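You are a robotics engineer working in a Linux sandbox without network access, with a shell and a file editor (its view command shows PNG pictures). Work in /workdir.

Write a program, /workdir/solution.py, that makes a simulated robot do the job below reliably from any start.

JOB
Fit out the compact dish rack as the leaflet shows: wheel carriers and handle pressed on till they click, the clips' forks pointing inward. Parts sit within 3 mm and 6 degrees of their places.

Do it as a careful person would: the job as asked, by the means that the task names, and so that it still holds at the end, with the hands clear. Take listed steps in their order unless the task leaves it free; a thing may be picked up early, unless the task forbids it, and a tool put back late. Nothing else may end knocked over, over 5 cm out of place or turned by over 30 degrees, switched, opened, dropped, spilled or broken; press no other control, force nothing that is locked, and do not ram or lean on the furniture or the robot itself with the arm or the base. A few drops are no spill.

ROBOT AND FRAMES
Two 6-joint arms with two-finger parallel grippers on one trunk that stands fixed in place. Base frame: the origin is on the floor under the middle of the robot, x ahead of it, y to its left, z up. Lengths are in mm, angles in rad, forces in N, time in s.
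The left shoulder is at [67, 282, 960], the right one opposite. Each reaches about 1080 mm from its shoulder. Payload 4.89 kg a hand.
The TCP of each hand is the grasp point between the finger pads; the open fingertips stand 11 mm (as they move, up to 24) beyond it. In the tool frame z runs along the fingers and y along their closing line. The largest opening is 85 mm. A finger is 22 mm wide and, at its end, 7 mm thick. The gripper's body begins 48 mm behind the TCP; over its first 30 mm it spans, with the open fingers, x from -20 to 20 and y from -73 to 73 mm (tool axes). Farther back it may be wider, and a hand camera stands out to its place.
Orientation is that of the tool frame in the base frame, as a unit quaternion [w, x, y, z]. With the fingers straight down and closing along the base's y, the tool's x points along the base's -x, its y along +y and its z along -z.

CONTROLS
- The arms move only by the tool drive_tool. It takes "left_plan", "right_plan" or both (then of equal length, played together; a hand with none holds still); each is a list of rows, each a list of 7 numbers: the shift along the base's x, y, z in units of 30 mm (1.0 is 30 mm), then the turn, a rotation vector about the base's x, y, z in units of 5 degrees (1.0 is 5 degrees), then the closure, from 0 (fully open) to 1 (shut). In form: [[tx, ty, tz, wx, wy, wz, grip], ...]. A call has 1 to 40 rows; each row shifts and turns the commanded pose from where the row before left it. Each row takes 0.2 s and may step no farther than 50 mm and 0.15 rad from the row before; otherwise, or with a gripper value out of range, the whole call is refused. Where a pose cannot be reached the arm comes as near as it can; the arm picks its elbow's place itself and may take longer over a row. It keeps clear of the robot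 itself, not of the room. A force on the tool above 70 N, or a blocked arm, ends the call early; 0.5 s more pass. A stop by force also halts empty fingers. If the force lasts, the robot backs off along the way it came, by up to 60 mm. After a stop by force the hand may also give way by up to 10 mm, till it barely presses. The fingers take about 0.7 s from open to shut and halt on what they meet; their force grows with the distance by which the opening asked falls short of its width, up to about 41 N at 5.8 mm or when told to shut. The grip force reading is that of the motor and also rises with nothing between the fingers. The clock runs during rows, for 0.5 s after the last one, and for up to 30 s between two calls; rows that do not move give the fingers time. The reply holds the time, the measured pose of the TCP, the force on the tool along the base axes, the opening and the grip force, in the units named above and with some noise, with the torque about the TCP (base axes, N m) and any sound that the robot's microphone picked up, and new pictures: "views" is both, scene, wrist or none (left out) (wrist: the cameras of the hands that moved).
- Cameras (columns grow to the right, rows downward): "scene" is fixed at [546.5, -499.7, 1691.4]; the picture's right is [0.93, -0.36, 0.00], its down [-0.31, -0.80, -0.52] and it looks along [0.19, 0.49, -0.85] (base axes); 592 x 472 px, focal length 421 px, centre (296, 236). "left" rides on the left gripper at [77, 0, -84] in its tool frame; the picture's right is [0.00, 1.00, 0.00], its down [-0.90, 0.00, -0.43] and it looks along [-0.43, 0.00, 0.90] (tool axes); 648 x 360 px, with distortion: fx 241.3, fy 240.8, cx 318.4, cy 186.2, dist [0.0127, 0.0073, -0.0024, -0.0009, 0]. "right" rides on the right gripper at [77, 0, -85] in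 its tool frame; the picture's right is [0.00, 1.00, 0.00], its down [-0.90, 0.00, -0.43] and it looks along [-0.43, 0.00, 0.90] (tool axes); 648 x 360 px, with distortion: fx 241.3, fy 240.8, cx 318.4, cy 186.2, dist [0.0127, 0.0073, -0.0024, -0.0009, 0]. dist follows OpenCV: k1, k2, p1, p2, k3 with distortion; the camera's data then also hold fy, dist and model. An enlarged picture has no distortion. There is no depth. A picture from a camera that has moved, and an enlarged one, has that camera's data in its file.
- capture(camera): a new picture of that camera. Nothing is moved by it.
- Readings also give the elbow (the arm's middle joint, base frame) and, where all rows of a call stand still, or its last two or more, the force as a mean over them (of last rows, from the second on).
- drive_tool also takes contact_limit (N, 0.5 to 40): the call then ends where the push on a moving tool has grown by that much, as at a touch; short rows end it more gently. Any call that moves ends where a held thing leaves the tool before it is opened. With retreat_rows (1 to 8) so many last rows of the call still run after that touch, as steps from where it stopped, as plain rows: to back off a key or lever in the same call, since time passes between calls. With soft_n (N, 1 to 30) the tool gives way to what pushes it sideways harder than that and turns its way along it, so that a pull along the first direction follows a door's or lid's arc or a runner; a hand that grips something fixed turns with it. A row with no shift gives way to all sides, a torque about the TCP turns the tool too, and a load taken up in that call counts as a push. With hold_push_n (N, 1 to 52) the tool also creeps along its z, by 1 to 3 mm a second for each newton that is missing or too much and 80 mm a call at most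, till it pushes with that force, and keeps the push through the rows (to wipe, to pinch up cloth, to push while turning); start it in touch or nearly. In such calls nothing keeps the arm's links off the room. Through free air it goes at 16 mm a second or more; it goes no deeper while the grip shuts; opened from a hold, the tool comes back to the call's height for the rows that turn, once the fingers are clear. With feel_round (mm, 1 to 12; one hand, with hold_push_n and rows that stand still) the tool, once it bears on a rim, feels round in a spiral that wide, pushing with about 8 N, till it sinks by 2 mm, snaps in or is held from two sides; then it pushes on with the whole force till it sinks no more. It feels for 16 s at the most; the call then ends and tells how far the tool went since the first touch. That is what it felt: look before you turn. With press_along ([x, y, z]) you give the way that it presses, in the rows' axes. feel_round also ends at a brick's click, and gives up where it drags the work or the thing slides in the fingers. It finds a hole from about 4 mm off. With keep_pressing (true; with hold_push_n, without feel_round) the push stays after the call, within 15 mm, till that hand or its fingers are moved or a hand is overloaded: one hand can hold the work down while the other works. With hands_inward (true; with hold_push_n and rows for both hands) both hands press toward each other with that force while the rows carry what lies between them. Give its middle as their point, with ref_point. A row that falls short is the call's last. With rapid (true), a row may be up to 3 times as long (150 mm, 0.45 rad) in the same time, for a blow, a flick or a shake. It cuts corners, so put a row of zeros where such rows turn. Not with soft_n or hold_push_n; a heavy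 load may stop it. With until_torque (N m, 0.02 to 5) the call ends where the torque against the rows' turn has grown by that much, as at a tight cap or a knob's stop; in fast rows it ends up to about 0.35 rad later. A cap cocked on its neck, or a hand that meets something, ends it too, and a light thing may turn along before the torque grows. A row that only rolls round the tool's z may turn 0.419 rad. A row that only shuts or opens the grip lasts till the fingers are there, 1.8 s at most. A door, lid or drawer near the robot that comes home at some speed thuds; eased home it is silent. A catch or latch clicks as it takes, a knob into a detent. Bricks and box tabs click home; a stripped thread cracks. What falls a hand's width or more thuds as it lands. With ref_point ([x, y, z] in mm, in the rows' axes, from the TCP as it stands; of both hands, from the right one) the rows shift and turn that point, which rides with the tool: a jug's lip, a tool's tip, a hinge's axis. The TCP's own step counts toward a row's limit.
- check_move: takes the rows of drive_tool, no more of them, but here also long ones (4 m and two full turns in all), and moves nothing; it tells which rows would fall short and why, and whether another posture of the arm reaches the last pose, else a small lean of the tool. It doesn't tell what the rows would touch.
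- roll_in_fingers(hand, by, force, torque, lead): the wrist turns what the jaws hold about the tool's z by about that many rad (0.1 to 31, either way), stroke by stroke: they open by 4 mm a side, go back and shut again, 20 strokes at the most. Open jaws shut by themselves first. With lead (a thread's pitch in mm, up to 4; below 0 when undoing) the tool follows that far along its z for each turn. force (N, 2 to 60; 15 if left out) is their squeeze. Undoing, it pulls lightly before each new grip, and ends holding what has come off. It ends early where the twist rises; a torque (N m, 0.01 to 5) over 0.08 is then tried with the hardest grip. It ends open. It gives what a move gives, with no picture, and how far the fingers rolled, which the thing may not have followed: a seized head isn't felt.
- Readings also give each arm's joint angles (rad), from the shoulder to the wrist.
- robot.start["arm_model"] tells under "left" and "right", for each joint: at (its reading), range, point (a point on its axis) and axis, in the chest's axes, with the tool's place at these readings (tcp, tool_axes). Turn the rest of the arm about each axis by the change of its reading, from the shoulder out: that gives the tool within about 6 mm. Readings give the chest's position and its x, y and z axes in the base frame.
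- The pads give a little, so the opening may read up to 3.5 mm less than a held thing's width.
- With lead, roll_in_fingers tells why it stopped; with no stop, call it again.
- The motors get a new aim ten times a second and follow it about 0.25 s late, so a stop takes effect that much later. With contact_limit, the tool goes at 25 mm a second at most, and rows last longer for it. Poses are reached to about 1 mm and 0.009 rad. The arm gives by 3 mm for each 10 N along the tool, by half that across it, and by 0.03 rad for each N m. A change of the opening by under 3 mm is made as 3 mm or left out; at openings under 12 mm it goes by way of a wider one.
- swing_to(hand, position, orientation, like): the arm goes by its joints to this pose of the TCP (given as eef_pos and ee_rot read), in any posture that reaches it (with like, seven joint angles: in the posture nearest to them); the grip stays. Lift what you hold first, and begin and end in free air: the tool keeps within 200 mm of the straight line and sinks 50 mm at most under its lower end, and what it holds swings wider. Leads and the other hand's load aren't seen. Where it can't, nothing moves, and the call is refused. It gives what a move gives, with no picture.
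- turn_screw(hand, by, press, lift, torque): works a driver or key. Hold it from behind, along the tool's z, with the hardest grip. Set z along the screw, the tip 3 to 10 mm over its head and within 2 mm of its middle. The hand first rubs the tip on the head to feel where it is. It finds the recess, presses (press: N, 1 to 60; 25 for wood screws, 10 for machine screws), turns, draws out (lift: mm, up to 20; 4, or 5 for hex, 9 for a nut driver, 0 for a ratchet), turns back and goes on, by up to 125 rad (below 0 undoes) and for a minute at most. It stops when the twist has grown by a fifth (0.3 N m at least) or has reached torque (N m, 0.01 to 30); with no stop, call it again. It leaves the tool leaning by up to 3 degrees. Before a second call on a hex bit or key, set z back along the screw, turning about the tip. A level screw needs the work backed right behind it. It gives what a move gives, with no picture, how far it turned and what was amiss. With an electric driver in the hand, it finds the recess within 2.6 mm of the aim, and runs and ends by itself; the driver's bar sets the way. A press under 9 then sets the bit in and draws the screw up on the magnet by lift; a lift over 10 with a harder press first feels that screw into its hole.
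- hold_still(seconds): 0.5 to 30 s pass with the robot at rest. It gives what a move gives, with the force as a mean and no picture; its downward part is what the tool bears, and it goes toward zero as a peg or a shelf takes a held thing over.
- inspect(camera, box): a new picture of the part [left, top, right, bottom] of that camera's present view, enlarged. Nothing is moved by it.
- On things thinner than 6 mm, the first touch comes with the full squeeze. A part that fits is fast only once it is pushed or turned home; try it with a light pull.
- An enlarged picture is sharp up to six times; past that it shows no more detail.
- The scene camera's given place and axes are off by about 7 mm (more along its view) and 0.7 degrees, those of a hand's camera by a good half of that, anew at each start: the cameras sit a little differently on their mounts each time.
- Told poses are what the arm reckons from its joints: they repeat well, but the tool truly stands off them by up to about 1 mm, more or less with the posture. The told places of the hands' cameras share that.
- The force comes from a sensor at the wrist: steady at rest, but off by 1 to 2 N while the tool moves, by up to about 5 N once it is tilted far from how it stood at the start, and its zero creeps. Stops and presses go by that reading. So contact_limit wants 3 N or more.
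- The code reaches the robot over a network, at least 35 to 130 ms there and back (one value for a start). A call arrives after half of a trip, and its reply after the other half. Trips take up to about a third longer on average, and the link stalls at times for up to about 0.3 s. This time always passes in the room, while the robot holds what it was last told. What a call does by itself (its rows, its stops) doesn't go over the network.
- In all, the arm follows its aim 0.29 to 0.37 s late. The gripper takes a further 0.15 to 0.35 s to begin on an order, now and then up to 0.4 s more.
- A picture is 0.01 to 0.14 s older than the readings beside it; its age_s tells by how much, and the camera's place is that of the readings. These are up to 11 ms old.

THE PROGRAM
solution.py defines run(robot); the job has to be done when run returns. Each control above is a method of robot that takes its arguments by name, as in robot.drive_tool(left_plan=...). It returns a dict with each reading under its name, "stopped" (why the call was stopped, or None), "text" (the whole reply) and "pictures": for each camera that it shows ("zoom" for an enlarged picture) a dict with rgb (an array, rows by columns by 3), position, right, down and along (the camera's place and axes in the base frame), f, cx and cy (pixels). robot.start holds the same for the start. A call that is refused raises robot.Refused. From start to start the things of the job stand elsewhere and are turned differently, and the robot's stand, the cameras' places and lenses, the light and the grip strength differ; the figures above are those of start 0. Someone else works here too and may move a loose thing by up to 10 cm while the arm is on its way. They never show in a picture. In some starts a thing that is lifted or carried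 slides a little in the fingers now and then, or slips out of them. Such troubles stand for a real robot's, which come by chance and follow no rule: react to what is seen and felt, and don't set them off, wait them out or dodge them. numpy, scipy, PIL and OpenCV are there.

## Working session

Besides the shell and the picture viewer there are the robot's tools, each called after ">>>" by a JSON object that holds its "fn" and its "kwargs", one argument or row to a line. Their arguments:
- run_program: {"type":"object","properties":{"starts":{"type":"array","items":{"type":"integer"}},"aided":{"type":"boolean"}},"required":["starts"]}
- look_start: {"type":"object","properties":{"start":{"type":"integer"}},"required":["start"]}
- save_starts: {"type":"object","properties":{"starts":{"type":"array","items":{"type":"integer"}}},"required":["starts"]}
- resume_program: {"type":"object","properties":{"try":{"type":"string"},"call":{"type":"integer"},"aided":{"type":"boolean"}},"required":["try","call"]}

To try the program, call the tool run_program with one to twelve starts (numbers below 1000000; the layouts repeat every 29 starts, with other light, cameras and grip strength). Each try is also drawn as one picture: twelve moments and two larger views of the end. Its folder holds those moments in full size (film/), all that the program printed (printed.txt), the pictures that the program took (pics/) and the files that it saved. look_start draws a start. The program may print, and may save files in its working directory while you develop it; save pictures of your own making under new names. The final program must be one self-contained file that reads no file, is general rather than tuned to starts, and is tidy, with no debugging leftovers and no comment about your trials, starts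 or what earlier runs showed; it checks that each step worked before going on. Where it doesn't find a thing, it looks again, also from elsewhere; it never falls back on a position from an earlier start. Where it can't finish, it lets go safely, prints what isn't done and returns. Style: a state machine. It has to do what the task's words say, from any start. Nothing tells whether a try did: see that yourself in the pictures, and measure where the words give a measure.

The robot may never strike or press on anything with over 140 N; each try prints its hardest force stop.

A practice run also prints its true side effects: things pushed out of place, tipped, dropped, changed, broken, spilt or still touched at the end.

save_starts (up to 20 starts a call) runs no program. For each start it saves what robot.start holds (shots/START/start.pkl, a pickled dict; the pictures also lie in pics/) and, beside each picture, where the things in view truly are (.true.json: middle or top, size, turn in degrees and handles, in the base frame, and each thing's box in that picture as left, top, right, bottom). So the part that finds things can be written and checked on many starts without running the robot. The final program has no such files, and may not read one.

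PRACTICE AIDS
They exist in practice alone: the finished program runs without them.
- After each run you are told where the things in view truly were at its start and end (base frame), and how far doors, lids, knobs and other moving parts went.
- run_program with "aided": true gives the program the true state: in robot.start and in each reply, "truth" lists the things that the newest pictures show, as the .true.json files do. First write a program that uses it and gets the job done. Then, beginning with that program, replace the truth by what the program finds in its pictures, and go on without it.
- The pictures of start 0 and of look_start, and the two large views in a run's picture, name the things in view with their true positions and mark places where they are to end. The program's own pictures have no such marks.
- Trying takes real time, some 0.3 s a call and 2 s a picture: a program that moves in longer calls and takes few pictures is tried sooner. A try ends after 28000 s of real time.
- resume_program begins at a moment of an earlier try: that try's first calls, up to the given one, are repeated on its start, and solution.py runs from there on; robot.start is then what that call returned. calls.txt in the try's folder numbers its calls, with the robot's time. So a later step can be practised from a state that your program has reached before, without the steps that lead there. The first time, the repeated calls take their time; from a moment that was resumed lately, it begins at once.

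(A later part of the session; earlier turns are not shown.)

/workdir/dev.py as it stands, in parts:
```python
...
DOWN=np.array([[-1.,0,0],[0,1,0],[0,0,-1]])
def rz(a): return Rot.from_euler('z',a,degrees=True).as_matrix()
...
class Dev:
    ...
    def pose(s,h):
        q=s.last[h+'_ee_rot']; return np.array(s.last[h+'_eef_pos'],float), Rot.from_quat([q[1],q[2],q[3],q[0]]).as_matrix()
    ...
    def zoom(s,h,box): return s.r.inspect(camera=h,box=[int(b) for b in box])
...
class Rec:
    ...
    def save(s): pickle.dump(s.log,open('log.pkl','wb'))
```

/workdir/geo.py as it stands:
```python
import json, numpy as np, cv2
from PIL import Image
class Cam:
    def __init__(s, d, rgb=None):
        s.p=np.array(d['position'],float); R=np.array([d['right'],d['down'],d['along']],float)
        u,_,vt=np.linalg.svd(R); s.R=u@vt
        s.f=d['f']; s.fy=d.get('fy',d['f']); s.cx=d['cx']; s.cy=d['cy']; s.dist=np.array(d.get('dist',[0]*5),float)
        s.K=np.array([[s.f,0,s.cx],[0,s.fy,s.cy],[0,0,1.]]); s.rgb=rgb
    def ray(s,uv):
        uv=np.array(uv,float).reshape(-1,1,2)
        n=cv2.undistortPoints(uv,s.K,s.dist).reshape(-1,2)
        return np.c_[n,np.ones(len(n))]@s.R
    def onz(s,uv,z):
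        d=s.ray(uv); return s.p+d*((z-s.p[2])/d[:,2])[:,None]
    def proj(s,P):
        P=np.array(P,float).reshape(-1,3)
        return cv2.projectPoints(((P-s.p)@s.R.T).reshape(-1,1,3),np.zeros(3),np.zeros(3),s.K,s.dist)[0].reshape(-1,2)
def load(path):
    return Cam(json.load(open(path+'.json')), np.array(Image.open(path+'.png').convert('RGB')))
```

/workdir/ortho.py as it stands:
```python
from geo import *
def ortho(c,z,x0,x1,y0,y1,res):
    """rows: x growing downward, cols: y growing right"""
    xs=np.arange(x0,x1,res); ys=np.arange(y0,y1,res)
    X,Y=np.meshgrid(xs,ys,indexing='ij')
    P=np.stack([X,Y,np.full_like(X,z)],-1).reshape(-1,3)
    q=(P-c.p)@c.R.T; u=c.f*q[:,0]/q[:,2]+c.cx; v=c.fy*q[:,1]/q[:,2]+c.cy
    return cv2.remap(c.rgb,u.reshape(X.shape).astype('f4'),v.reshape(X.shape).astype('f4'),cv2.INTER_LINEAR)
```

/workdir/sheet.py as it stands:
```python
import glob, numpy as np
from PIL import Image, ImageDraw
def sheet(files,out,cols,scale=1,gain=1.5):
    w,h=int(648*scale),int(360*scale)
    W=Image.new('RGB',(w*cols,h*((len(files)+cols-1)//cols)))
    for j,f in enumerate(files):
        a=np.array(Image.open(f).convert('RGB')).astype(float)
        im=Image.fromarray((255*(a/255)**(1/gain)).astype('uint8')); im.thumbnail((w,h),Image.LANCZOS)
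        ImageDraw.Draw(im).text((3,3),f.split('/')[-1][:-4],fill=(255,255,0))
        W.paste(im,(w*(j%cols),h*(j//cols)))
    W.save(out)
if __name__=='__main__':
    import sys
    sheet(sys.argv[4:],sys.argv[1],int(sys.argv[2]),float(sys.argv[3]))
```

```bash
cd /workdir; cat runs/007_start0/printed.txt | cut -c1-260 | head -52;  python3 sheet.py pics/a.png 3 1 runs/007_start0/pics/*zoom.png
```

```text
goto right [ 700 -250  950] err [0.8 0.1 0.1] [ 0.11 -0.11 -0.11] None F [0.0, -0.3, 0.2] w 85.2 t 2.1
hold 3.7 [ 700.5 -249.7  950.1] [ 0.   -0.23 -0.11] [0.2, -0.2, 0.0] 
hold 5.3 [ 700.5 -249.7  950.1] [ 0.   -0.23 -0.11] [0.1, 0.0, -0.2] 
hold 6.9 [ 700.5 -249.7  950.1] [ 0.   -0.23 -0.11] [0.1, -0.3, -0.1] 
zero c 7.8 [ 700.5 -249.7  950.1] [ 0.   -0.23 -0.11] [0.3, -0.1, -0.2] (array([ 623. , -248.9, 1033.8]), array([0., 1., 0.]), array([ 0.43, -0.  , -0.9 ]))
zero c 8.8 [ 700.5 -249.7  950.1] [ 0.   -0.23 -0.11] [0.0, 0.0, -0.1] (array([ 623. , -248.9, 1033.8]), array([0., 1., 0.]), array([ 0.43, -0.  , -0.9 ]))
zero c 9.8 [ 700.5 -249.7  950.1] [ 0.   -0.23 -0.11] [0.1, 0.1, 0.0] (array([ 623. , -248.9, 1033.8]), array([0., 1., 0.]), array([ 0.43, -0.  , -0.9 ]))
zero c 10.8 [ 700.5 -249.7  950.1] [ 0.   -0.23 -0.11] [0.0, -0.2, -0.2] (array([ 623. , -248.9, 1033.8]), array([0., 1., 0.]), array([ 0.43, -0.  , -0.9 ]))
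zero c 11.7 [ 700.5 -249.7  950.1] [ 0.   -0.23 -0.11] [0.0, -0.2, 0.1] (array([ 623. , -248.9, 1033.8]), array([0., 1., 0.]), array([ 0.43, -0.  , -0.9 ]))
x+.3 12.7 [ 700.5 -249.7  950.1] [ 0.   -0.23 -0.11] [0.2, 0.1, -0.2] 
x+.3 13.6 [ 700.5 -249.7  950.1] [ 0.   -0.23 -0.11] [0.1, 0.2, -0.1] 
x+.3 14.5 [ 701.6 -250.2  950.1] [ 0.   -0.11 -0.11] [-0.2, -0.1, -0.1] 
x+.3 15.4 [ 701.6 -250.2  950.1] [ 0.   -0.23 -0.11] [0.1, 0.1, -0.5] 
x+.3 16.3 [ 701.6 -250.2  950.1] [ 0.   -0.23 -0.11] [0.0, -0.2, -0.1] 
x+.3 17.2 [ 701.9 -249.3  949.9] [ 0.   -0.11 -0.11] [-0.2, -0.2, -0.3] 
z-5 18.1 [ 701.7 -249.3  944.7] [ 0.   -0.11 -0.11] [-0.2, -0.1, 0.0] 
z-5 19.0 [ 701.9 -249.3  940.5] [ 0.   -0.11 -0.11] [-0.4, 0.2, -0.2] 
z-5 19.9 [ 701.9 -249.4  934.8] [ 0.   -0.11 -0.11] [0.6, -0.3, -0.1] 
z-5 20.8 [ 701.8 -249.2  930. ] [ 0.   -0.11 -0.11] [0.2, 0.1, 0.4] 
z-5 21.7 [ 702.  -249.3  925.5] [ 0.   -0.23 -0.11] [0.1, -0.4, 0.4] 
z-5 22.6 [ 702.  -249.3  920.2] [ 0.   -0.11 -0.11] [-0.1, -0.3, 0.3] 
z+5 cl 23.4 [ 701.9 -249.3  924.8] [ 0.   -0.23 -0.11] [-0.1, 0.2, 0.0] 
z+5 cl 24.3 [ 701.7 -249.3  930. ] [ 0.   -0.11 -0.11] [0.4, -0.1, -0.3] 
z+5 cl 25.2 [ 702.  -249.5  935. ] [ 0.   -0.23 -0.11] [-0.1, 0.0, -0.5] 
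z+5 cl 26.1 [ 701.7 -249.5  940.2] [ 0.   -0.23 -0.11] [0.6, -0.1, -0.6] 
rz.2 27.0 [ 701.7 -249.5  940.1] [ 0.   -0.11  0.34] [0.3, -0.3, -0.6] 
rz.2 27.9 [ 701.7 -249.5  940.1] [ 0.   -0.11  0.34] [0.3, -0.3, -0.5] 
rz.2 28.8 [ 701.7 -249.5  940.1] [ 0.   -0.11  0.34] [0.4, -0.3, -0.7] 
rz.2 29.7 [ 701.7 -249.5  940.1] [ 0.   -0.11  0.92] [0.3, -0.3, -0.4] 
y+40 30.6 [ 702.4 -209.3  939.7] [-0.11 -0.11  0.92] [0.5, -0.3, -0.6] 
hold 32.2 [ 701.4 -209.9  940.1] [ 0.   -0.11  0.92] [0.3, -0.6, 0.2] 
y+40 33.1 [ 702.  -249.9  940.1] [ 0.11 -0.23  0.92] [0.3, 0.0, -0.3] 
hold 34.7 [ 702.1 -249.8  940.1] [ 0.   -0.11  0.92] [0.2, 0.4, -0.6] 
y+40 35.6 [ 701.9 -209.6  939.7] [-0.11 -0.11  0.92] [0.2, -0.3, -0.1] 
hold 37.3 [ 701.9 -209.9  939.8] [ 0.11 -0.11  0.92] [0.0, -0.4, -0.1] 
y+40 38.2 [ 702.1 -249.4  940. ] [ 0.23 -0.23  0.92] [-0.2, 0.5, 0.1] 
hold 39.8 [ 702.  -249.1  940. ] [ 0.   -0.11  0.92] [-0.1, 0.5, 0.0] 
{'stopped': None, 'text': 'right hand would fall short: row 1 (row 1: joint 3 at its end (1 is at the shoulder); short by 212.0 mm and 0.0 rad; no clear posture reaches the last pose from here)', 'right hand would fall short': 'row 1 (row 1: joint 3 at its end
goto left [ 650  300 1100] err [-0.4 -0.4  0.5] [0. 0. 0.] None F [-0.5, -0.4, -0.1] w 85.2 t 41.4
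goto right [ 650 -130 1050] err [-0.2  0.4  0.2] [0.   0.23 0.23] None F [0.1, -0.2, -0.4] w 85.2 t 43.3
goto right [ 750 -130 1050] err [ 0.4 -1.1 -0.1] [ 0.    0.26 -0.28] None F [-0.2, 0.1, -0.3] w 85.2 t 45.5
goto left [ 604.3   78.1 1200.4] err [-1.2 -0.4 -0.3] [ 0.03 -0.03 -0.03] None F [0.6, -0.1, 0.8] w 85.2 t 48.5
goto right [ 750 -130 1050] err [-0.4  0.4  0. ] [-0.16 -0.31 -0.18] None F [0.1, -0.2, -0.1] w 85.2 t 50.4
goto right [ 750 -130 1050] err [ 0.3 -0.3 -0.1] [0.   0.26 0.33] None F [0.5, -0.1, -0.4] w 59.2 t 52.3
goto right [ 750 -130 1050] err [ 0.3 -0.3 -0.2] [ 0.    0.26 -0.18] None F [0.1, -0.2, -0.1] w 42.0 t 54.3
goto right [ 750 -130 1050] err [-0.2  0.2 -0.3] [-0.16 -0.31 -0.18] None F [-0.3, -0.4, -0.7] w 25.2 t 56.3
goto right [ 750 -130 1050] err [-0.2  0.   0.8] [0.41 0.04 0.33] None F [0.0, 0.1, -0.4] w 13.3 t 58.3
goto right [ 750 -130 1050] err [-0.4  0.1 -0.2] [-0.16 -0.31 -0.18] None F [0.2, -0.4, -0.3] w 0.0 t 60.3
goto right [ 750 -130 1050] err [ 0.1 -0.1 -0.2] [ 0.    0.   -0.09] None F [0.5, 0.0, -0.2] w 0.0 t 63.8
goto left [ 604.3   78.1 1200.4] err [ 0.4  0.5 -0.2] [-0.01 -0.    0.06] None F [1.1, -0.2, 1.0] w 85.2 t 64.9
goto right [ 750 -130 1050] err [ 0.1 -0.1 -0.2] [ 0.    0.   -0.09] None F [0.3, -0.2, -0.1] w 85.2 t 66.8
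goto right [ 750 -130 1050] err [ 0.1 -0.1 -0.2] [0.   0.   0.17] None F [0.2, -0.1, -0.6] w 0.0 t 68.8
```

View /workdir/pics/a.png

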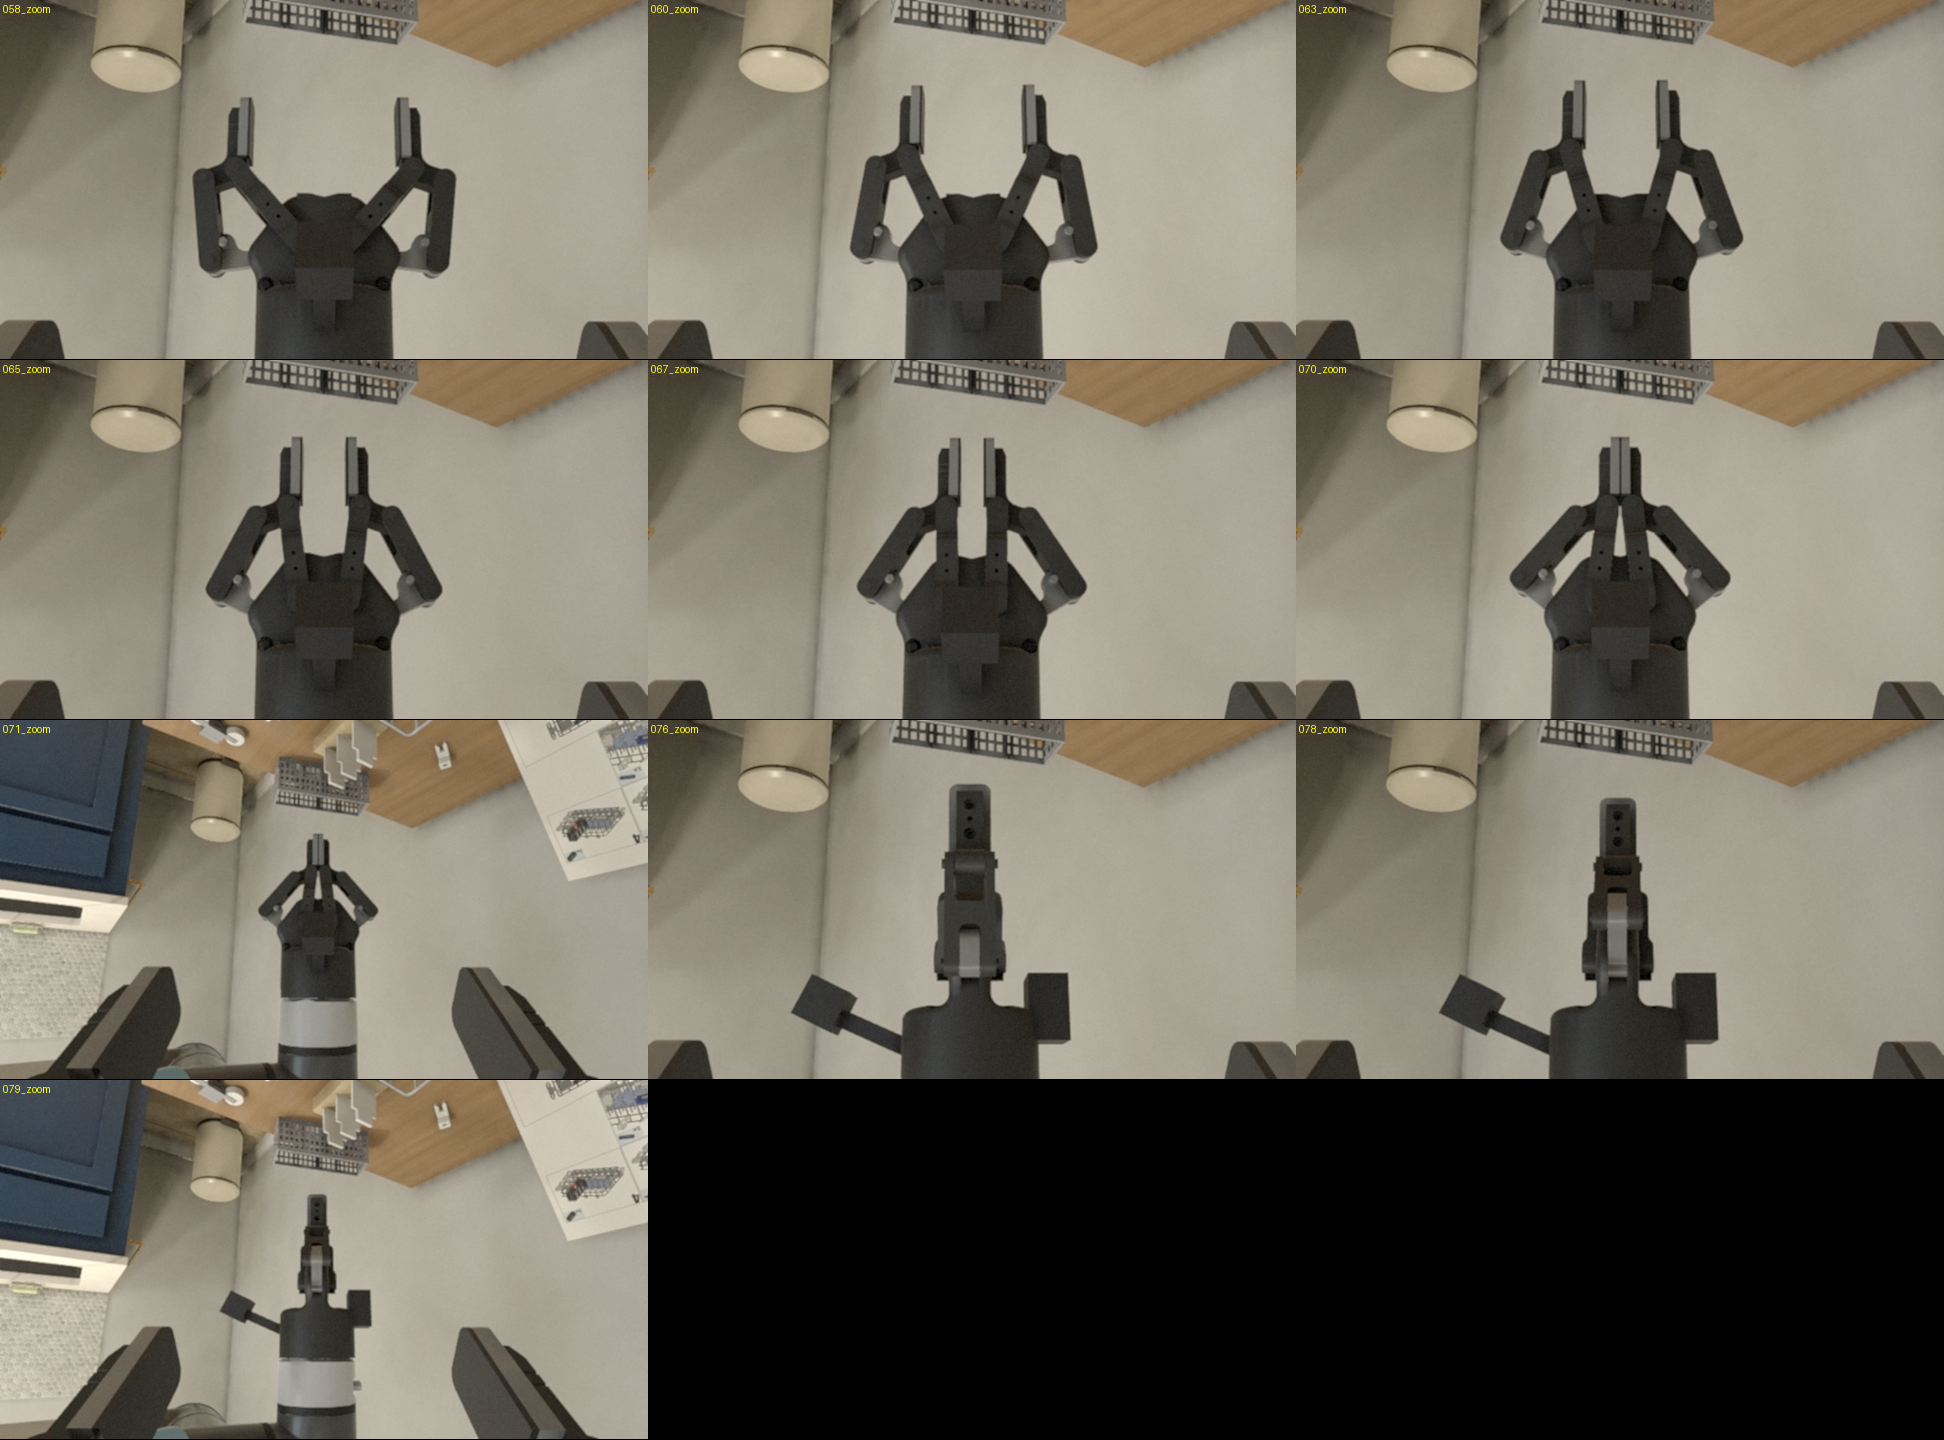

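```bash
cd /workdir; cat >> ortho.py <<'EOF'
from PIL import ImageDraw
def plane_view(c,O,U,V,u0,u1,v0,v1,res,grid=10,gain=1.6,label=2):
    us=np.arange(u0,u1,res); vs=np.arange(v0,v1,res)
    A,B=np.meshgrid(us,vs)
    P=np.array(O,float)+A[...,None]*np.array(U,float)+B[...,None]*np.array(V,float)
    q=(P.reshape(-1,3)-c.p)@c.R.T; u=c.f*q[:,0]/q[:,2]+c.cx; v=c.fy*q[:,1]/q[:,2]+c.cy
    im=cv2.remap(c.rgb,u.reshape(A.shape).astype('f4'),v.reshape(A.shape).astype('f4'),cv2.INTER_CUBIC)
    im=Image.fromarray((255*(im/255.)**(1/gain)).astype('uint8')); d=ImageDraw.Draw(im,'RGBA')
    for k in np.arange(np.ceil(u0/grid),u1/grid):
        x=(k*grid-u0)/res; d.line([(x,0),(x,im.height)],fill=(0,255,255,110 if k%label==0 else 45))
        if k%label==0: d.text((x+1,0),str(int(k*grid)),fill=(255,255,0))
    for k in np.arange(np.ceil(v0/grid),v1/grid):
        y=(k*grid-v0)/res; d.line([(0,y),(im.width,y)],fill=(0,255,255,110 if k%label==0 else 45))
        if k%label==0: d.text((0,y+1),str(int(k*grid)),fill=(255,255,0))
    return im
def hcat(ims,out,cols=None):
    cols=cols or len(ims); w=max(i.width for i in ims); h=max(i.height for i in ims)
    W=Image.new('RGB',(w*cols,h*((len(ims)+cols-1)//cols)))
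    for j,i in enumerate(ims): W.paste(i,(w*(j%cols),h*(j//cols)))
    W.save(out)
EOF
python3 - <<'EOF'
from ortho import *
from dev import *
O=[750,-130,1050]
R=rz(-55)@DOWN
ims=[plane_view(load(f'runs/007_start0/pics/{k}_zoom'),O,R[:,1],R[:,2],-10,85,-130,35,.3) for k in ('058','063','065','070')]
R=rz(35)@DOWN
ims.append(plane_view(load(f'runs/007_start0/pics/078_zoom'),O,R[:,0],R[:,2],-70,110,-130,35,.3))
W=Image.new('RGB',(sum(i.width for i in ims),ims[0].height)); x=0
for i in ims: W.paste(i,(x,0)); x+=i.width
W.save('pics/a.png')
import pickle
L=pickle.load(open('runs/007_start0/log.pkl','rb'))
last=None
np.set_printoptions(precision=3,suppress=True,linewidth=200)
for n,kw,r in L:
    if 'left_eef_pos' in r: last=r
    for k,c in r['pictures'].items():
        h=kw.get('camera',k)
        if h=='scene': continue
        q=last[h+'_ee_rot']; R=Rot.from_quat([q[1],q[2],q[3],q[0]]).as_matrix(); p=np.array(last[h+'_eef_pos'])
        Rc=np.array([c['right'],c['down'],c['along']]).T
        print(n,h,R.T@(c['position']-p), Rot.from_matrix(R.T@Rc).as_euler('zyx',degrees=True), 'left_eef_pos' in r)
print(L[1][2].keys())
EOF
```

```text
start right [ 77.035   0.913 -83.552] [ 90.049 -25.487   0.067] True
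start left [ 77.2  -0.5 -84.1] [ 90.097 -25.491   0.046] True
capture right [ 77.166   0.645 -84.009] [ 90.021 -25.383  -0.042] False
capture right [ 77.166   0.645 -84.009] [ 90.021 -25.385  -0.042] False
capture right [ 77.166   0.645 -84.009] [ 90.021 -25.383  -0.042] False
capture right [ 77.166   0.645 -84.009] [ 90.021 -25.383  -0.042] False
capture right [ 77.166   0.645 -84.009] [ 90.021 -25.385  -0.042] False
inspect left [ 76.98   -0.767 -84.088] [ 89.991 -25.453   0.092] False
inspect left [ 76.948  -0.58  -84.118] [ 90.093 -25.428   0.179] False
inspect left [ 76.948  -0.58  -84.118] [ 90.094 -25.431   0.181] False
inspect left [ 76.948  -0.58  -84.118] [ 90.093 -25.431   0.179] False
inspect left [ 76.948  -0.58  -84.118] [ 90.094 -25.429   0.181] False
inspect left [ 76.948  -0.58  -84.118] [ 90.093 -25.431   0.179] False
inspect left [ 76.948  -0.58  -84.118] [ 90.093 -25.431   0.179] False
inspect left [ 76.646  -0.949 -83.913] [ 90.109 -25.436   0.176] False
inspect left [ 76.646  -0.949 -83.913] [ 90.109 -25.436   0.176] False
inspect left [ 76.646  -0.949 -83.913] [ 90.11  -25.437   0.178] False
dict_keys(['stopped', 'text', 'time', 'left_eef_pos', 'left_ee_rot', 'left_wrist_force', 'left_moment', 'left_width', 'left_gripper_force', 'left_joint angles', 'left_elbow', 'right_eef_pos', 'right_ee_rot', 'right_wrist_force', 'right_moment', 'right_width', 'right_gripper_force', 'right_joint angles', 'right_elbow', "right joints allow a turn about the tool's z of", 'chest position', 'chest axes', 'pictures'])
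```

View /workdir/pics/a.png

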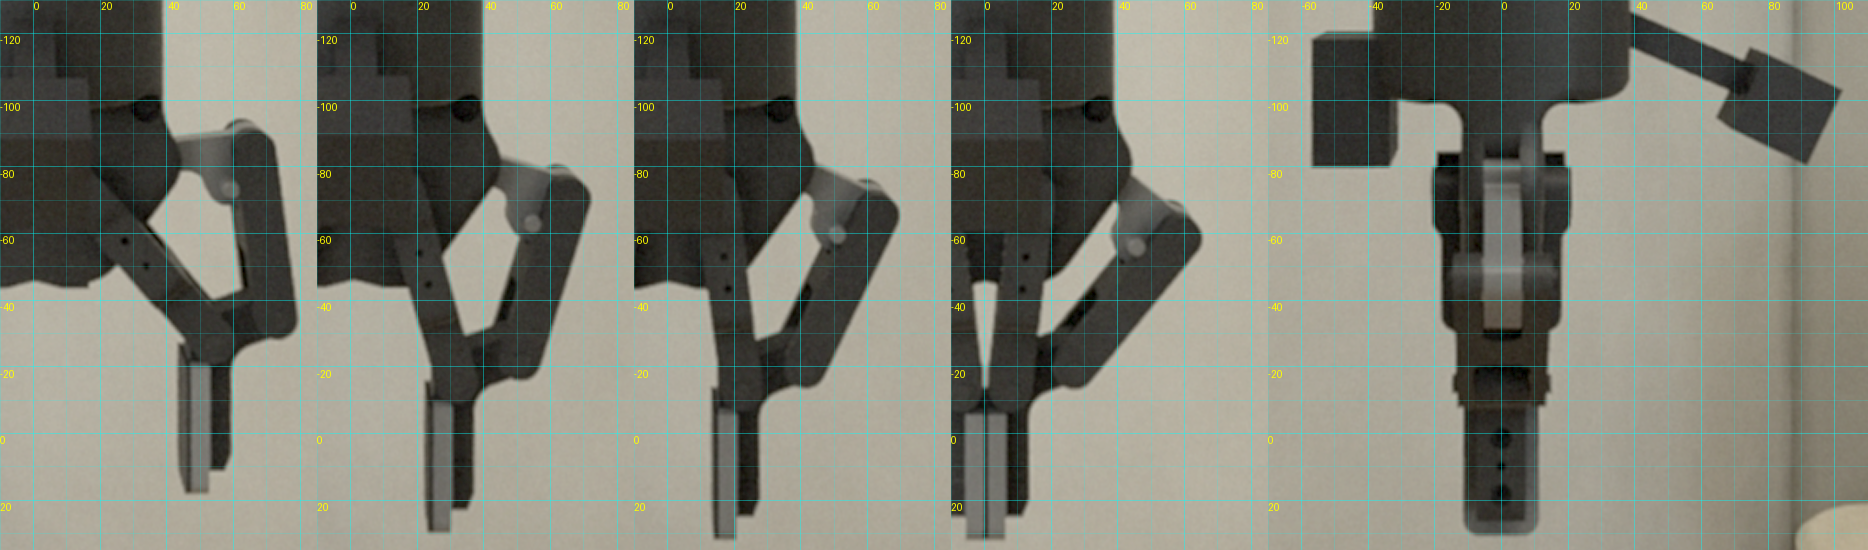

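```bash
cd /workdir
cat > ba.py <<'EOF'
# dev: rough hand-eye calibration from SIFT matches
from geo import *
import glob
from scipy.spatial.transform import Rotation as Rot
from scipy.optimize import least_squares
def fix(c,d):
    import copy
    c=copy.copy(c); c.p=c.p+c.R.T@d[:3]; c.R=(c.R.T@Rot.from_rotvec(d[3:6]/200).as_matrix()).T; return c
def calib(files):
    cams=[load(f) for f in files]
    sift=cv2.SIFT_create(contrastThreshold=0.01)
    K=[sift.detectAndCompute(cv2.cvtColor(c.rgb,cv2.COLOR_RGB2GRAY),None) for c in cams]
    pairs=[]
    def epi(a,b,ua,ub):
        ra=np.c_[(ua-[a.cx,a.cy])/a.f,np.ones(len(ua))]@a.R; rb=np.c_[(ub-[b.cx,b.cy])/b.f,np.ones(len(ub))]@b.R
        n=np.cross(ra,rb); return n@(b.p-a.p)/np.linalg.norm(n,axis=1)
    for i in range(len(cams)):
        for j in range(i):
            if np.linalg.norm(cams[i].p-cams[j].p)<60 or K[i][1] is None or K[j][1] is None: continue
            m=[a for a,b in cv2.BFMatcher().knnMatch(K[i][1],K[j][1],k=2) if a.distance<.7*b.distance]
            if len(m)<5: continue
            ua=np.array([K[i][0][a.queryIdx].pt for a in m])+.5; ub=np.array([K[j][0][a.trainIdx].pt for a in m])+.5
            ok=abs(epi(cams[i],cams[j],ua,ub))<10
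            if ok.sum()>=5: pairs.append((i,j,ua[ok],ub[ok]))
    def res(d):
        cs=[fix(c,d) for c in cams]
        return np.concatenate([epi(cs[i],cs[j],ua,ub) for i,j,ua,ub in pairs]+[d*.2])
    d=np.zeros(6)
    for s in (3,1,.4): d=least_squares(res,d,loss='cauchy',f_scale=s).x
    r=res(d); print(len(r),np.median(abs(r)),d.round(2))
    return d
if __name__=='__main__':
    f=[x[:-4] for x in sorted(glob.glob('runs/006_start0/pics/*zoom.png'))]
    g=[x[:-4] for x in sorted(glob.glob('runs/005_start0/pics/*zoom.png'))][7:]
    np.save('d_right.npy',calib(f[:31]+g)); np.save('d_left.npy',calib(f[31:]))
EOF
python3 ba.py; python3 - <<'EOF'
from ortho import *
from ba import fix
d=np.load('d_left.npy'); e=np.load('d_right.npy')
ims=[]
for k,dd in (('081',d),('008',e)):
    c=fix(load(f'runs/006_start0/pics/{k}_zoom'),dd)
    ims.append(plane_view(c,[0,0,762],[0,1,0],[1,0,0],-180,260,600,920,.46))
hcat(ims,'pics/a.png')
EOF
```

```text
1197 0.6654803257499402 [-2.01 -0.8  -9.01  0.24 -0.29 -0.17]
955 0.5987522409002183 [ 0.46  1.77 10.64  0.98 -1.51 -0.08]
```

View /workdir/pics/a.png

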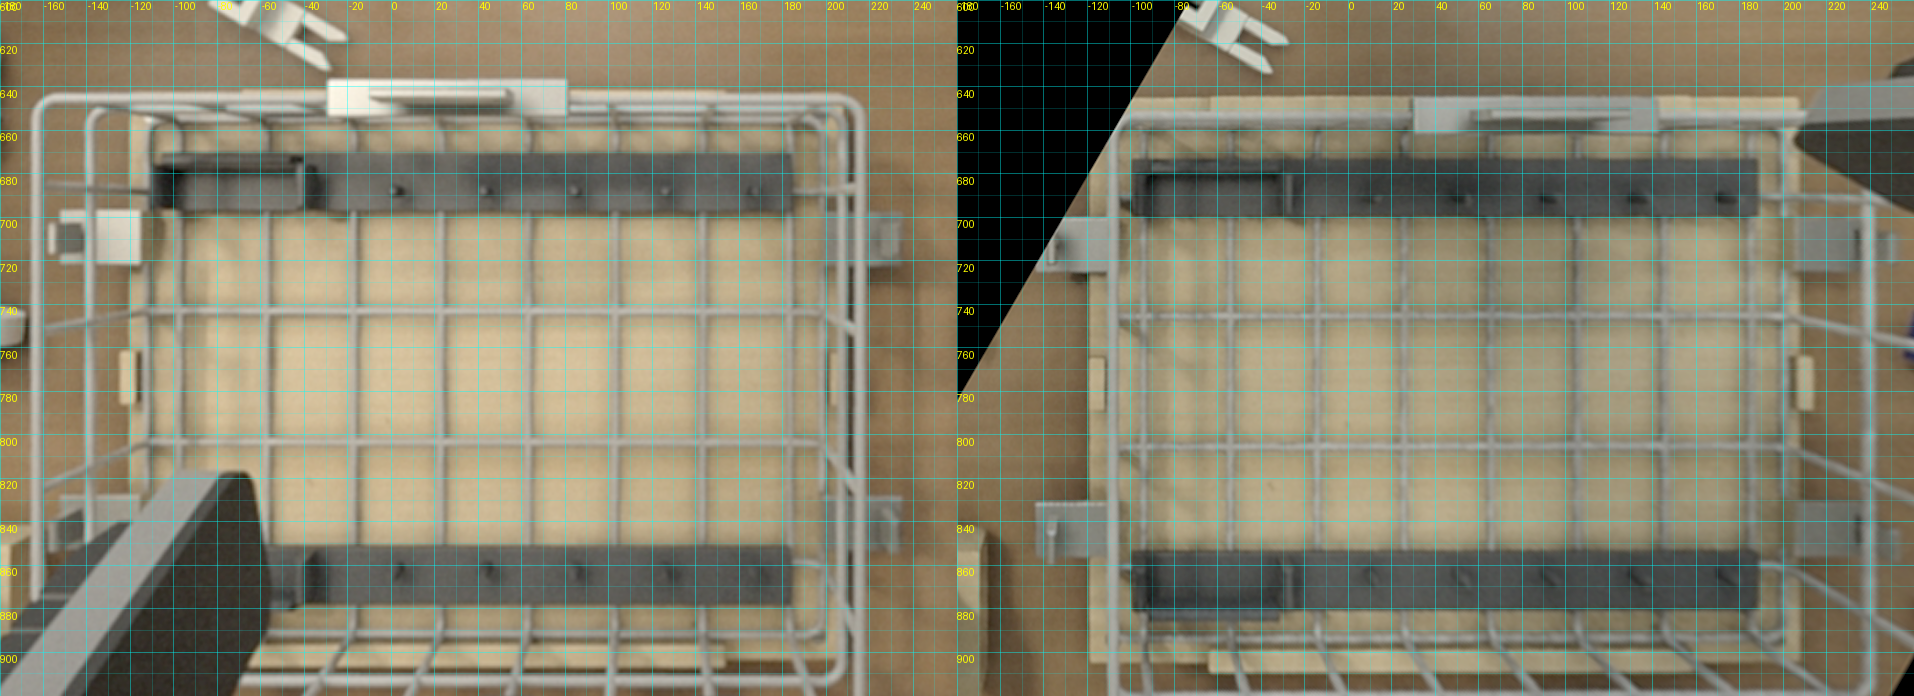

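```bash
cd /workdir; mkdir -p src; cat > src/a_geometry.py <<'EOF'
import itertools

import cv2
import numpy as np
from scipy import ndimage
from scipy.spatial import ConvexHull
from scipy.spatial.transform import Rotation

# ---------------------------------------------------------------- geometry

X, Y, Z = np.eye(3)


def turn(axis, degrees):
    return Rotation.from_rotvec(np.radians(degrees) * np.asarray(axis, float)).as_matrix()


def frame(rotation=None, position=(0, 0, 0)):
    T = np.eye(4)
    if rotation is not None:
        T[:3, :3] = rotation
    T[:3, 3] = position
    return T


def inverse(T):
    return frame(T[:3, :3].T, -T[:3, :3].T @ T[:3, 3])


def apply(T, points):
    return np.asarray(points, float) @ T[:3, :3].T + T[:3, 3]


def shifted(T, shift):
    return frame(position=shift) @ T


def twist(six, centre=np.zeros(3)):
    """A shift (mm) and a turn (rad) about centre, as one transform."""
    R = Rotation.from_rotvec(six[3:]).as_matrix()
    return frame(R, six[:3] + centre - R @ centre)


def rotation_between(A, B):
    return Rotation.from_matrix(B[:3, :3] @ A[:3, :3].T).as_rotvec()


def unit(v):
    return v / np.maximum(np.linalg.norm(v, axis=-1, keepdims=True), 1e-9)


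class Solid:
    """A convex piece: the hull of its corners, grown by a radius."""

    def __init__(self, corners, tint, radius=0.0, traced=True):
        self.corners, self.tint = np.asarray(corners, float), tint
        self.radius, self.traced = radius, traced
        self._planes = None

    @property
    def planes(self):
        if self._planes is None:
            points = self.corners
            if len(points) == 2:
                along = unit(points[1] - points[0])
                side = unit(np.cross(along, (0.3, 0.5, 0.81)))
                ring = [turn(along, a) @ side * 0.01 for a in range(0, 360, 60)]
                points = (points[:, None] + ring).reshape(-1, 3)
            planes = ConvexHull(points).equations
            planes = planes[np.unique(planes.round(4), axis=0, return_index=True)[1]]
            self._planes = planes - (0, 0, 0, self.radius)
        return self._planes


def box(x, y, z, tint, radius=0.0, traced=True):
    spans = [(min(s) + radius, max(s) - radius) for s in (x, y, z)]
    return Solid(list(itertools.product(*spans)), tint, radius, traced)


def rod(start, end, radius, tint, traced=True):
    return Solid([start, end], tint, radius, traced)


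def about(half, middle=0.0):
    return middle - half, middle + half
EOF
cat > src/b_view.py <<'EOF'


class View:
    """A picture without distortion, and the pose of the camera that took it."""

    def __init__(self, picture, mount_error=np.eye(4)):
        axes = np.array([picture["right"], picture["down"], picture["along"]], float).T
        self.told = frame(Rotation.from_matrix(axes).as_matrix(), picture["position"])
        self.pose = self.told @ mount_error
        self.focal = float(picture["f"])
        self.centre = np.array([picture["cx"], picture["cy"]], float) - 0.5
        self.rgb = np.ascontiguousarray(picture["rgb"][..., :3])
        self.size = np.array(self.rgb.shape[1::-1])
        rgb = cv2.GaussianBlur(self.rgb.astype(np.float32), (0, 0), 0.8) + 6.0
        red, green, blue = np.moveaxis(rgb, 2, 0)
        grey = rgb.mean(axis=2)
        self.features = np.dstack([0.5 * np.log(grey), (red - blue) / grey, (2 * green - red - blue) / grey])
        self.blockers = []

    @property
    def eye(self):
        return self.pose[:3, 3]

    def project(self, points):
        q = (np.asarray(points, float) - self.eye) @ self.pose[:3, :3]
        depth = np.maximum(q[..., 2], 1.0)
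        return self.focal * q[..., :2] / depth[..., None] + self.centre, depth

    def rays(self, pixels):
        flat = (np.asarray(pixels, float) - self.centre) / self.focal
        return np.concatenate([flat, np.ones_like(flat[..., :1])], axis=-1) @ self.pose[:3, :3].T

    def on_level(self, pixels, z):
        rays = self.rays(pixels)
        return self.eye + rays * ((z - self.eye[2]) / np.minimum(rays[..., 2:], -1e-6))

    def holds(self, pixels, border=0):
        return np.all((pixels >= border) & (pixels <= self.size - 1 - border), axis=-1)


def first_hit(solids, pose, eye, points):
    """For rays from eye to points: how far before the point (mm) the first solid is met, and which."""
    local = inverse(pose)
    origin, way = apply(local, eye), apply(local, points) - apply(local, eye)
    length = np.linalg.norm(way, axis=1)
    way = way / length[:, None]
    nearest, which = np.full(len(points), np.inf), np.full(len(points), -1)
    for index, solid in enumerate(solids):
        planes = solid.planes
        slope = way @ planes[:, :3].T
        slope[np.abs(slope) < 1e-9] = 1e-9
        reach = -(planes[:, :3] @ origin + planes[:, 3]) / slope
        enter = np.where(slope < 0, reach, 0).max(axis=1)
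        hit = (enter < np.where(slope > 0, reach, np.inf).min(axis=1)) & (enter < nearest)
        nearest[hit], which[hit] = enter[hit], index
    return length - nearest, which
EOF
cat > metro.py <<'EOF'
# dev: parametric model fitting to pictures
import sys, json, glob
exec(open('/workdir/src/a_geometry.py').read()); exec(open('/workdir/src/b_view.py').read())
from PIL import Image, ImageDraw
np.set_printoptions(precision=2,suppress=True,linewidth=200)
def loadv(path,hand=None):
    d=json.load(open(path+'.json')); d['rgb']=np.array(Image.open(path+'.png').convert('RGB')); v=View(d); v.hand=hand; v.name=path.split('/')[-1]; v.d=np.zeros(6); return v
def samples(solids,pose,v,spacing=7):
    out=[]
    for k,s in enumerate(solids):
        if not s.traced: continue
        P=apply(pose,s.corners); uv,dep=v.project(P)
        if dep.min()<20: continue
        hull=[0,1] if len(P)==2 else cv2.convexHull(uv.astype('f4'),returnPoints=False).ravel()
        for i,j in zip(hull,np.roll(hull,-1)):
            L=np.linalg.norm(uv[j]-uv[i])
            if L<2: continue
            n=max(1,int(min(L,3000)/spacing)); t=(np.arange(n)+.5)/n
            out.append(np.c_[np.full(n,k),np.full(n,i),np.full(n,j),t])
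    if not out: return np.zeros((0,4))
    return np.concatenate(out)
def points(solids,pose,v,S):
    off=np.cumsum([0]+[len(s.corners) for s in solids]); C=apply(pose,np.concatenate([s.corners for s in solids])); r=np.array([s.radius for s in solids])
    k=S[:,0].astype(int); a=C[off[k]+S[:,1].astype(int)]; b=C[off[k]+S[:,2].astype(int)]
    P=a+(b-a)*S[:,3:4]; n=unit(np.cross(b-a,P-v.eye))
    return P+n*r[k][:,None],n
def visible(solids,pose,v,S,others=()):
    P,n=points(solids,pose,v,S); uv,_=v.project(P); ok=v.holds(uv,4); S,P,n=S[ok],P[ok],n[ok]
    if not len(S): return S
    d,w=first_hit(solids,pose,v.eye,P+.7*n); ok=d<-.8
    d,w=first_hit(solids,pose,v.eye,P-.3*n); ok&=(w==S[:,0])|(d<.5)
    for so,po in others: ok&=first_hit(so,po,v.eye,P)[0]<0
    return S[ok]
def measure(v,P,n,rng):
    uv,dep=v.project(P); nn=unit(v.project(P+.1*n)[0]-uv); R=int(np.ceil(max(3,rng*v.focal/np.median(dep))))
    s=np.arange(-R-1,R+2); q=(uv[:,None]+s[None,:,None]*nn[:,None]).astype('f4'); tt=nn[:,::-1]*[1,-1]
    F=sum(cv2.remap(v.features,*(np.moveaxis(q+(o*tt[:,None]).astype('f4'),2,0)),cv2.INTER_LINEAR,borderMode=cv2.BORDER_REPLICATE) for o in (-2,0,2))/3
    G=np.linalg.norm(F[:,2:]-F[:,:-2],axis=2); s=s[1:-1]
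    pk=np.zeros_like(G,bool); pk[:,1:-1]=(G[:,1:-1]>=G[:,2:])&(G[:,1:-1]>G[:,:-2])
    sc=pk*np.minimum(G,.15+.2*G)*np.exp(-.5*(s/(.6*R))**2); b=np.clip(sc.argmax(1),1,len(s)-2); i=np.arange(len(b))
    g0,g1,g2=G[i,b-1],G[i,b],G[i,b+1]; o=s[b]+np.clip(.5*(g0-g2)/np.minimum(g0-2*g1+g2,-1e-6),-.5,.5)
    return uv+o[:,None]*nn,nn,np.clip((g1-.015)/.06,0,1)*(sc.max(1)>0),v.focal/dep
def hand_solids(w):
    t=24.7-57.15+57.15*np.sqrt(1-((w/2-5)/57.15)**2); out=[]
    for s in (-1,1):
        out+=[box(about(13),(s*(w/2-2),s*(w/2+15)),(t-45,t+3),'k'),box(about(20),(s*(w/2-5),s*(w/2+40)),(-70,t-38),'k')]
    return out
MOUNT=frame(np.array([[0,1,0],[-.9026,0,-.4305],[-.4305,0,.9026]]).T,(77,0,-84))
def fit(build,par,views,D,free,ranges,fit_cam=True,per_view=0.3,verbose=True,extra=None):
    """build(par)->(solids,pose). D: dict hand->6 vector (mm, rad*200)"""
    sc=np.array([1,1,1,.005,.005,.005])
    def setp(v,dd=0,dv=0): v.pose=v.told@twist((D[v.hand]+dd+v.d+dv)*sc)
    par0=dict(par)
    for rng in ranges:
        so,po=build(par); alt=[build({**par,k:par[k]+.05}) for k in free]
        nv=len(views); N=len(free)+12+6*nv; H=np.zeros((N,N)); g=np.zeros(N); rs=[]
        for iv,v in enumerate(views):
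            setp(v); S=visible(so,po,v,samples(so,po,v),[(hand_solids(85),v.pose@inverse(MOUNT))]+(extra or []))
            if len(S)<5: continue
            P,n=points(so,po,v,S); m,nn,w,k=measure(v,P,n,rng)
            f=lambda P:((v.project(P)[0]-m)*nn).sum(1)/k
            r=f(P); J=np.zeros((len(r),N))
            for i,(s2,p2) in enumerate(alt): J[:,i]=(f(points(s2,p2,v,S)[0])-r)/.05
            for i in range(6):
                setp(v,np.eye(6)[i]*.05); col=(f(P)-r)/.05
                if fit_cam: J[:,len(free)+6*(v.hand=='right')+i]=col
                J[:,len(free)+12+6*iv+i]=col
            setp(v); w=w/(1+(r/(.35*rng))**2)*np.minimum(k/4,1)**2; H+=J.T@(J*w[:,None]); g+=J.T@(w*r); rs.append(r[w>.1]); v.last=(m,w,v.project(P)[0],r)
        pr=np.r_[np.full(len(free),.05),np.full(12,.02 if fit_cam else 1e6),np.tile(np.array([1,1,1,4,4,4])*2/per_view**2,nv)]
        x0=np.r_[[par[k]-par0[k] for k in free],D['left'],D['right'],np.concatenate([v.d for v in views])]
        if not fit_cam: x0[len(free):len(free)+12]=0
        dx=-np.linalg.solve(H+np.diag(pr),g+pr*x0)
        for i,k in enumerate(free): par[k]+=dx[i]
        D['left']=D['left']+dx[len(free):][:6]; D['right']=D['right']+dx[len(free):][6:12]
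        for iv,v in enumerate(views): v.d=v.d+dx[len(free)+12+6*iv:][:6]; setp(v)
        if verbose: print('rng',rng,'n',sum(map(len,rs)),'med',np.median(abs(np.concatenate(rs))).round(3))
    print({k:round(float(x),2) for k,x in par.items()}); print(D)
def draw(solids,pose,v,gain=1.5):
    im=(255*(v.rgb/255.)**(1/gain)).astype('uint8'); S=visible(solids,pose,v,samples(solids,pose,v,3))
    if len(S):
        for u in v.project(points(solids,pose,v,S)[0])[0]: im[int(round(u[1])),int(round(u[0]))]=(255,0,0)
    cv2.putText(im,v.name[:3],(3,14),0,.5,(255,255,0))
    return im
def show(ims,out='/workdir/pics/a.png',cols=3):
    h,w=ims[0].shape[:2]; W=np.zeros((h*((len(ims)+cols-1)//cols),w*cols,3),'uint8')
    for j,i in enumerate(ims): W[h*(j//cols):,w*(j%cols):][:i.shape[0],:i.shape[1]]=i
    Image.fromarray(W).save(out)
def tri(obs):
    A=np.zeros((3,3)); b=np.zeros(3)
    for v,uv in obs:
        d=unit(v.rays(uv)); M=np.eye(3)-np.outer(d,d); A+=M; b+=M@v.eye
    return np.linalg.solve(A,b)
F6=[x[:-4] for x in sorted(glob.glob('/workdir/runs/006_start0/pics/*zoom.png'))]
def v6(k): return loadv(f'/workdir/runs/006_start0/pics/{k:03d}_zoom','right' if k<80 else 'left')
EOF
python3 - <<'EOF'
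from metro import *
# picks from the contact sheets (scale .9)
def pk(k,x,y): return (v6(k),(np.array([x%583,y%324])/.9))
print('bracket L far outer corners',tri([pk(101,368,373),pk(103,818,373),pk(106,1590,456)]), tri([pk(101,368,486),pk(103,918,427)]))
print('inner',tri([pk(103,737,510),pk(106,1481,333)]))
print('tab top',tri([pk(101,332,416),pk(103,818,443),pk(106,1555,478)]), tri([pk(101,332,482),pk(103,876,482),pk(106,1503,520)]))
print('post top',tri([pk(108,213,883),pk(110,893,935),pk(113,1385,835)]))
print('post2 top',tri([pk(115,183,1183),pk(117,917,1270),pk(120,1372,1175)]))
print('post block corner',tri([pk(108,163,892),pk(110,945,878),pk(113,1326,790)]),tri([pk(108,163,892),pk(110,826,905),pk(113,1326,790)]))
print('screw',tri([pk(108,447,778),pk(113,1527,808),pk(103,1004,618),pk(106,1246,508)]))
print('peg top',tri([pk(122,378,1562),pk(124,1020,1452),pk(127,1440,1578)]))
print('rail corner',tri([pk(101,139,598),pk(106,1255,426),pk(113,1547,742)]))
print('handle plate',tri([pk(45,128,1539),pk(50,1683,1351)]),tri([pk(45,534,1539),pk(47,729,1369)]),tri([pk(45,534,1600),pk(47,677,1399)]))
print('blade top',tri([pk(45,215,1582),pk(50,1652,1472)]),tri([pk(45,450,1582),pk(47,748,1493)]))
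print('rim corner',tri([pk(108,485,865),pk(110,1005,680),pk(113,1560,947)]))
print('mid corner',tri([pk(108,465,815),pk(113,1552,873)]))
print('pocket top',tri([pk(30,520,757),pk(35,1625,690)]))
EOF
```

```text
bracket L far outer corners [825.75 234.31 769.83] [850.49 234.95 772.55]
inner [826.05 196.95 770.23]
tab top [831.08 226.57 786.22] [844.63 226.27 788.91]
post top [893.93 145.98 857.18]
post2 top [893.17  65.76 858.04]
post block corner [912.6  139.89 814.55] [894.07 135.84 846.86]
screw [894.5  198.89 760.91]
peg top [691.65 167.57 775.4 ]
rail corner [875.41 183.01 769.74]
handle plate [665.73  40.68 789.06] [711.85 110.76 572.48] [736.36 109.54 579.32]
blade top [686.52  33.68 765.92] [693.85  83.33 717.44]
rim corner [889.44 199.93 837.84]
mid corner [889.12 200.28 801.86]
pocket top [851.91 -33.09 783.71]
```

```bash
cd /workdir; cat > fit_rack.py <<'EOF'
from metro import *
import pickle
par=dict(cx=774,cy=43,yaw=0,fx=118,fy=157,z0=22,z1=60,z2=96,r0=2,r1=2,r2=2.6,zc=23,zl=23,rc=1.8,lx0=29.5,lx1=88.5,cp=40,
 rx0=76.5,rx1=104,ry=144,rz=29,bx=65,bw=12.5,by0=155,by1=191,bz=31,bz0=22,jx=130,jy=163,jz=20)
def build(p):
    g=type('P',(),p); S=[]
    for z,r in ((g.z0,g.r0),(g.z1,g.r1),(g.z2,g.r2)):
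        for s in (-1,1):
            S+=[rod((s*g.fx,-g.fy+14,z),(s*g.fx,g.fy-14,z),r,'w'),rod((-g.fx+14,s*g.fy,z),(g.fx-14,s*g.fy,z),r,'w')]
    for k in range(8):
        y=(k-3.5)*g.cp; S.append(rod((-g.fx+10,y,g.zc),(g.fx-10,y,g.zc),g.rc,'w'))
        for s in (-1,1): S.append(rod((s*g.fx,y,g.zc+10),(s*g.fx,y,g.z2),g.rc,'w'))
    for x in (-g.lx1,-g.lx0,g.lx0,g.lx1):
        S.append(rod((x,-g.fy+10,g.zl),(x,g.fy-10,g.zl),g.rc,'w'))
        for s in (-1,1): S.append(rod((x,s*g.fy,g.zl+10),(x,s*g.fy,g.z2),g.rc,'w'))
    for s in (-1,1):
        S.append(box((s*g.rx0,s*g.rx1),about(g.ry),(g.rz-4,g.rz),'d'))
        for t in (-1,1): S.append(box(about(g.bw,s*g.bx),(t*g.by0,t*g.by1),(g.bz0,g.bz),'s'))
    S.append(box(about(g.jx),about(g.jy),(0,g.jz),'j'))
    return S,frame(turn(Z,g.yaw),(g.cx,g.cy,740))
if __name__=='__main__':
    V=[v6(k) for k in (3,6,8,10,13,81,84,86,88,91)]
    D={'left':np.zeros(6),'right':np.zeros(6)}
    fit(build,par,V,D,['cx','cy','yaw'],[10,10,8,6,6],per_view=.3)
    fit(build,par,V,D,list(par),[6,5,4,3,3,2,2])
    pickle.dump((par,D),open('rack0.pkl','wb'))
    so,po=build(par); show([draw(so,po,V[i]) for i in (1,2,3,6,7,9)])
EOF
time python3 fit_rack.py
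```

```text
rng 10 n 90 med 0.56
rng 10 n 78 med 0.753
rng 8 n 111 med 0.343
rng 6 n 112 med 0.289
rng 6 n 145 med 0.204
{'cx': 773.99, 'cy': 43.7, 'yaw': -0.39, 'fx': 118.0, 'fy': 157.0, 'z0': 22.0, 'z1': 60.0, 'z2': 96.0, 'r0': 2.0, 'r1': 2.0, 'r2': 2.6, 'zc': 23.0, 'zl': 23.0, 'rc': 1.8, 'lx0': 29.5, 'lx1': 88.5, 'cp': 40.0, 'rx0': 76.5, 'rx1': 104.0, 'ry': 144.0, 'rz': 29.0, 'bx': 65.0, 'bw': 12.5, 'by0': 155.0, 'by1': 191.0, 'bz': 31.0, 'bz0': 22.0, 'jx': 130.0, 'jy': 163.0, 'jz': 20.0}
{'left': array([-1.78, -0.57,  7.48, -0.39,  0.13,  1.53]), 'right': array([-3.32,  2.61, -4.61,  2.06,  0.64,  1.27])}
rng 6 n 168 med 0.312
rng 5 n 140 med 0.211
rng 4 n 146 med 0.198
rng 3 n 171 med 0.127
rng 3 n 174 med 0.126
rng 2 n 163 med 0.085
rng 2 n 169 med 0.081
{'cx': 774.1, 'cy': 43.58, 'yaw': -0.13, 'fx': 117.84, 'fy': 155.83, 'z0': 22.52, 'z1': 64.02, 'z2': 97.09, 'r0': 1.5, 'r1': 2.12, 'r2': 2.13, 'zc': 21.93, 'zl': 22.13, 'rc': 1.97, 'lx0': 29.99, 'lx1': 86.8, 'cp': 40.21, 'rx0': 76.67, 'rx1': 101.82, 'ry': 141.85, 'rz': 27.92, 'bx': 63.91, 'bw': 12.22, 'by0': 154.18, 'by1': 189.45, 'bz': 31.5, 'bz0': 28.39, 'jx': 130.64, 'jy': 162.48, 'jz': 22.68}
{'left': array([ 0.98,  0.38, 11.78,  0.25, -1.65, -0.01]), 'right': array([ 0.2 , -1.63, -6.18,  0.17, -1.13,  0.34])}
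real	0m9.965s
user	0m13.902s
sys	0m0.145s
```

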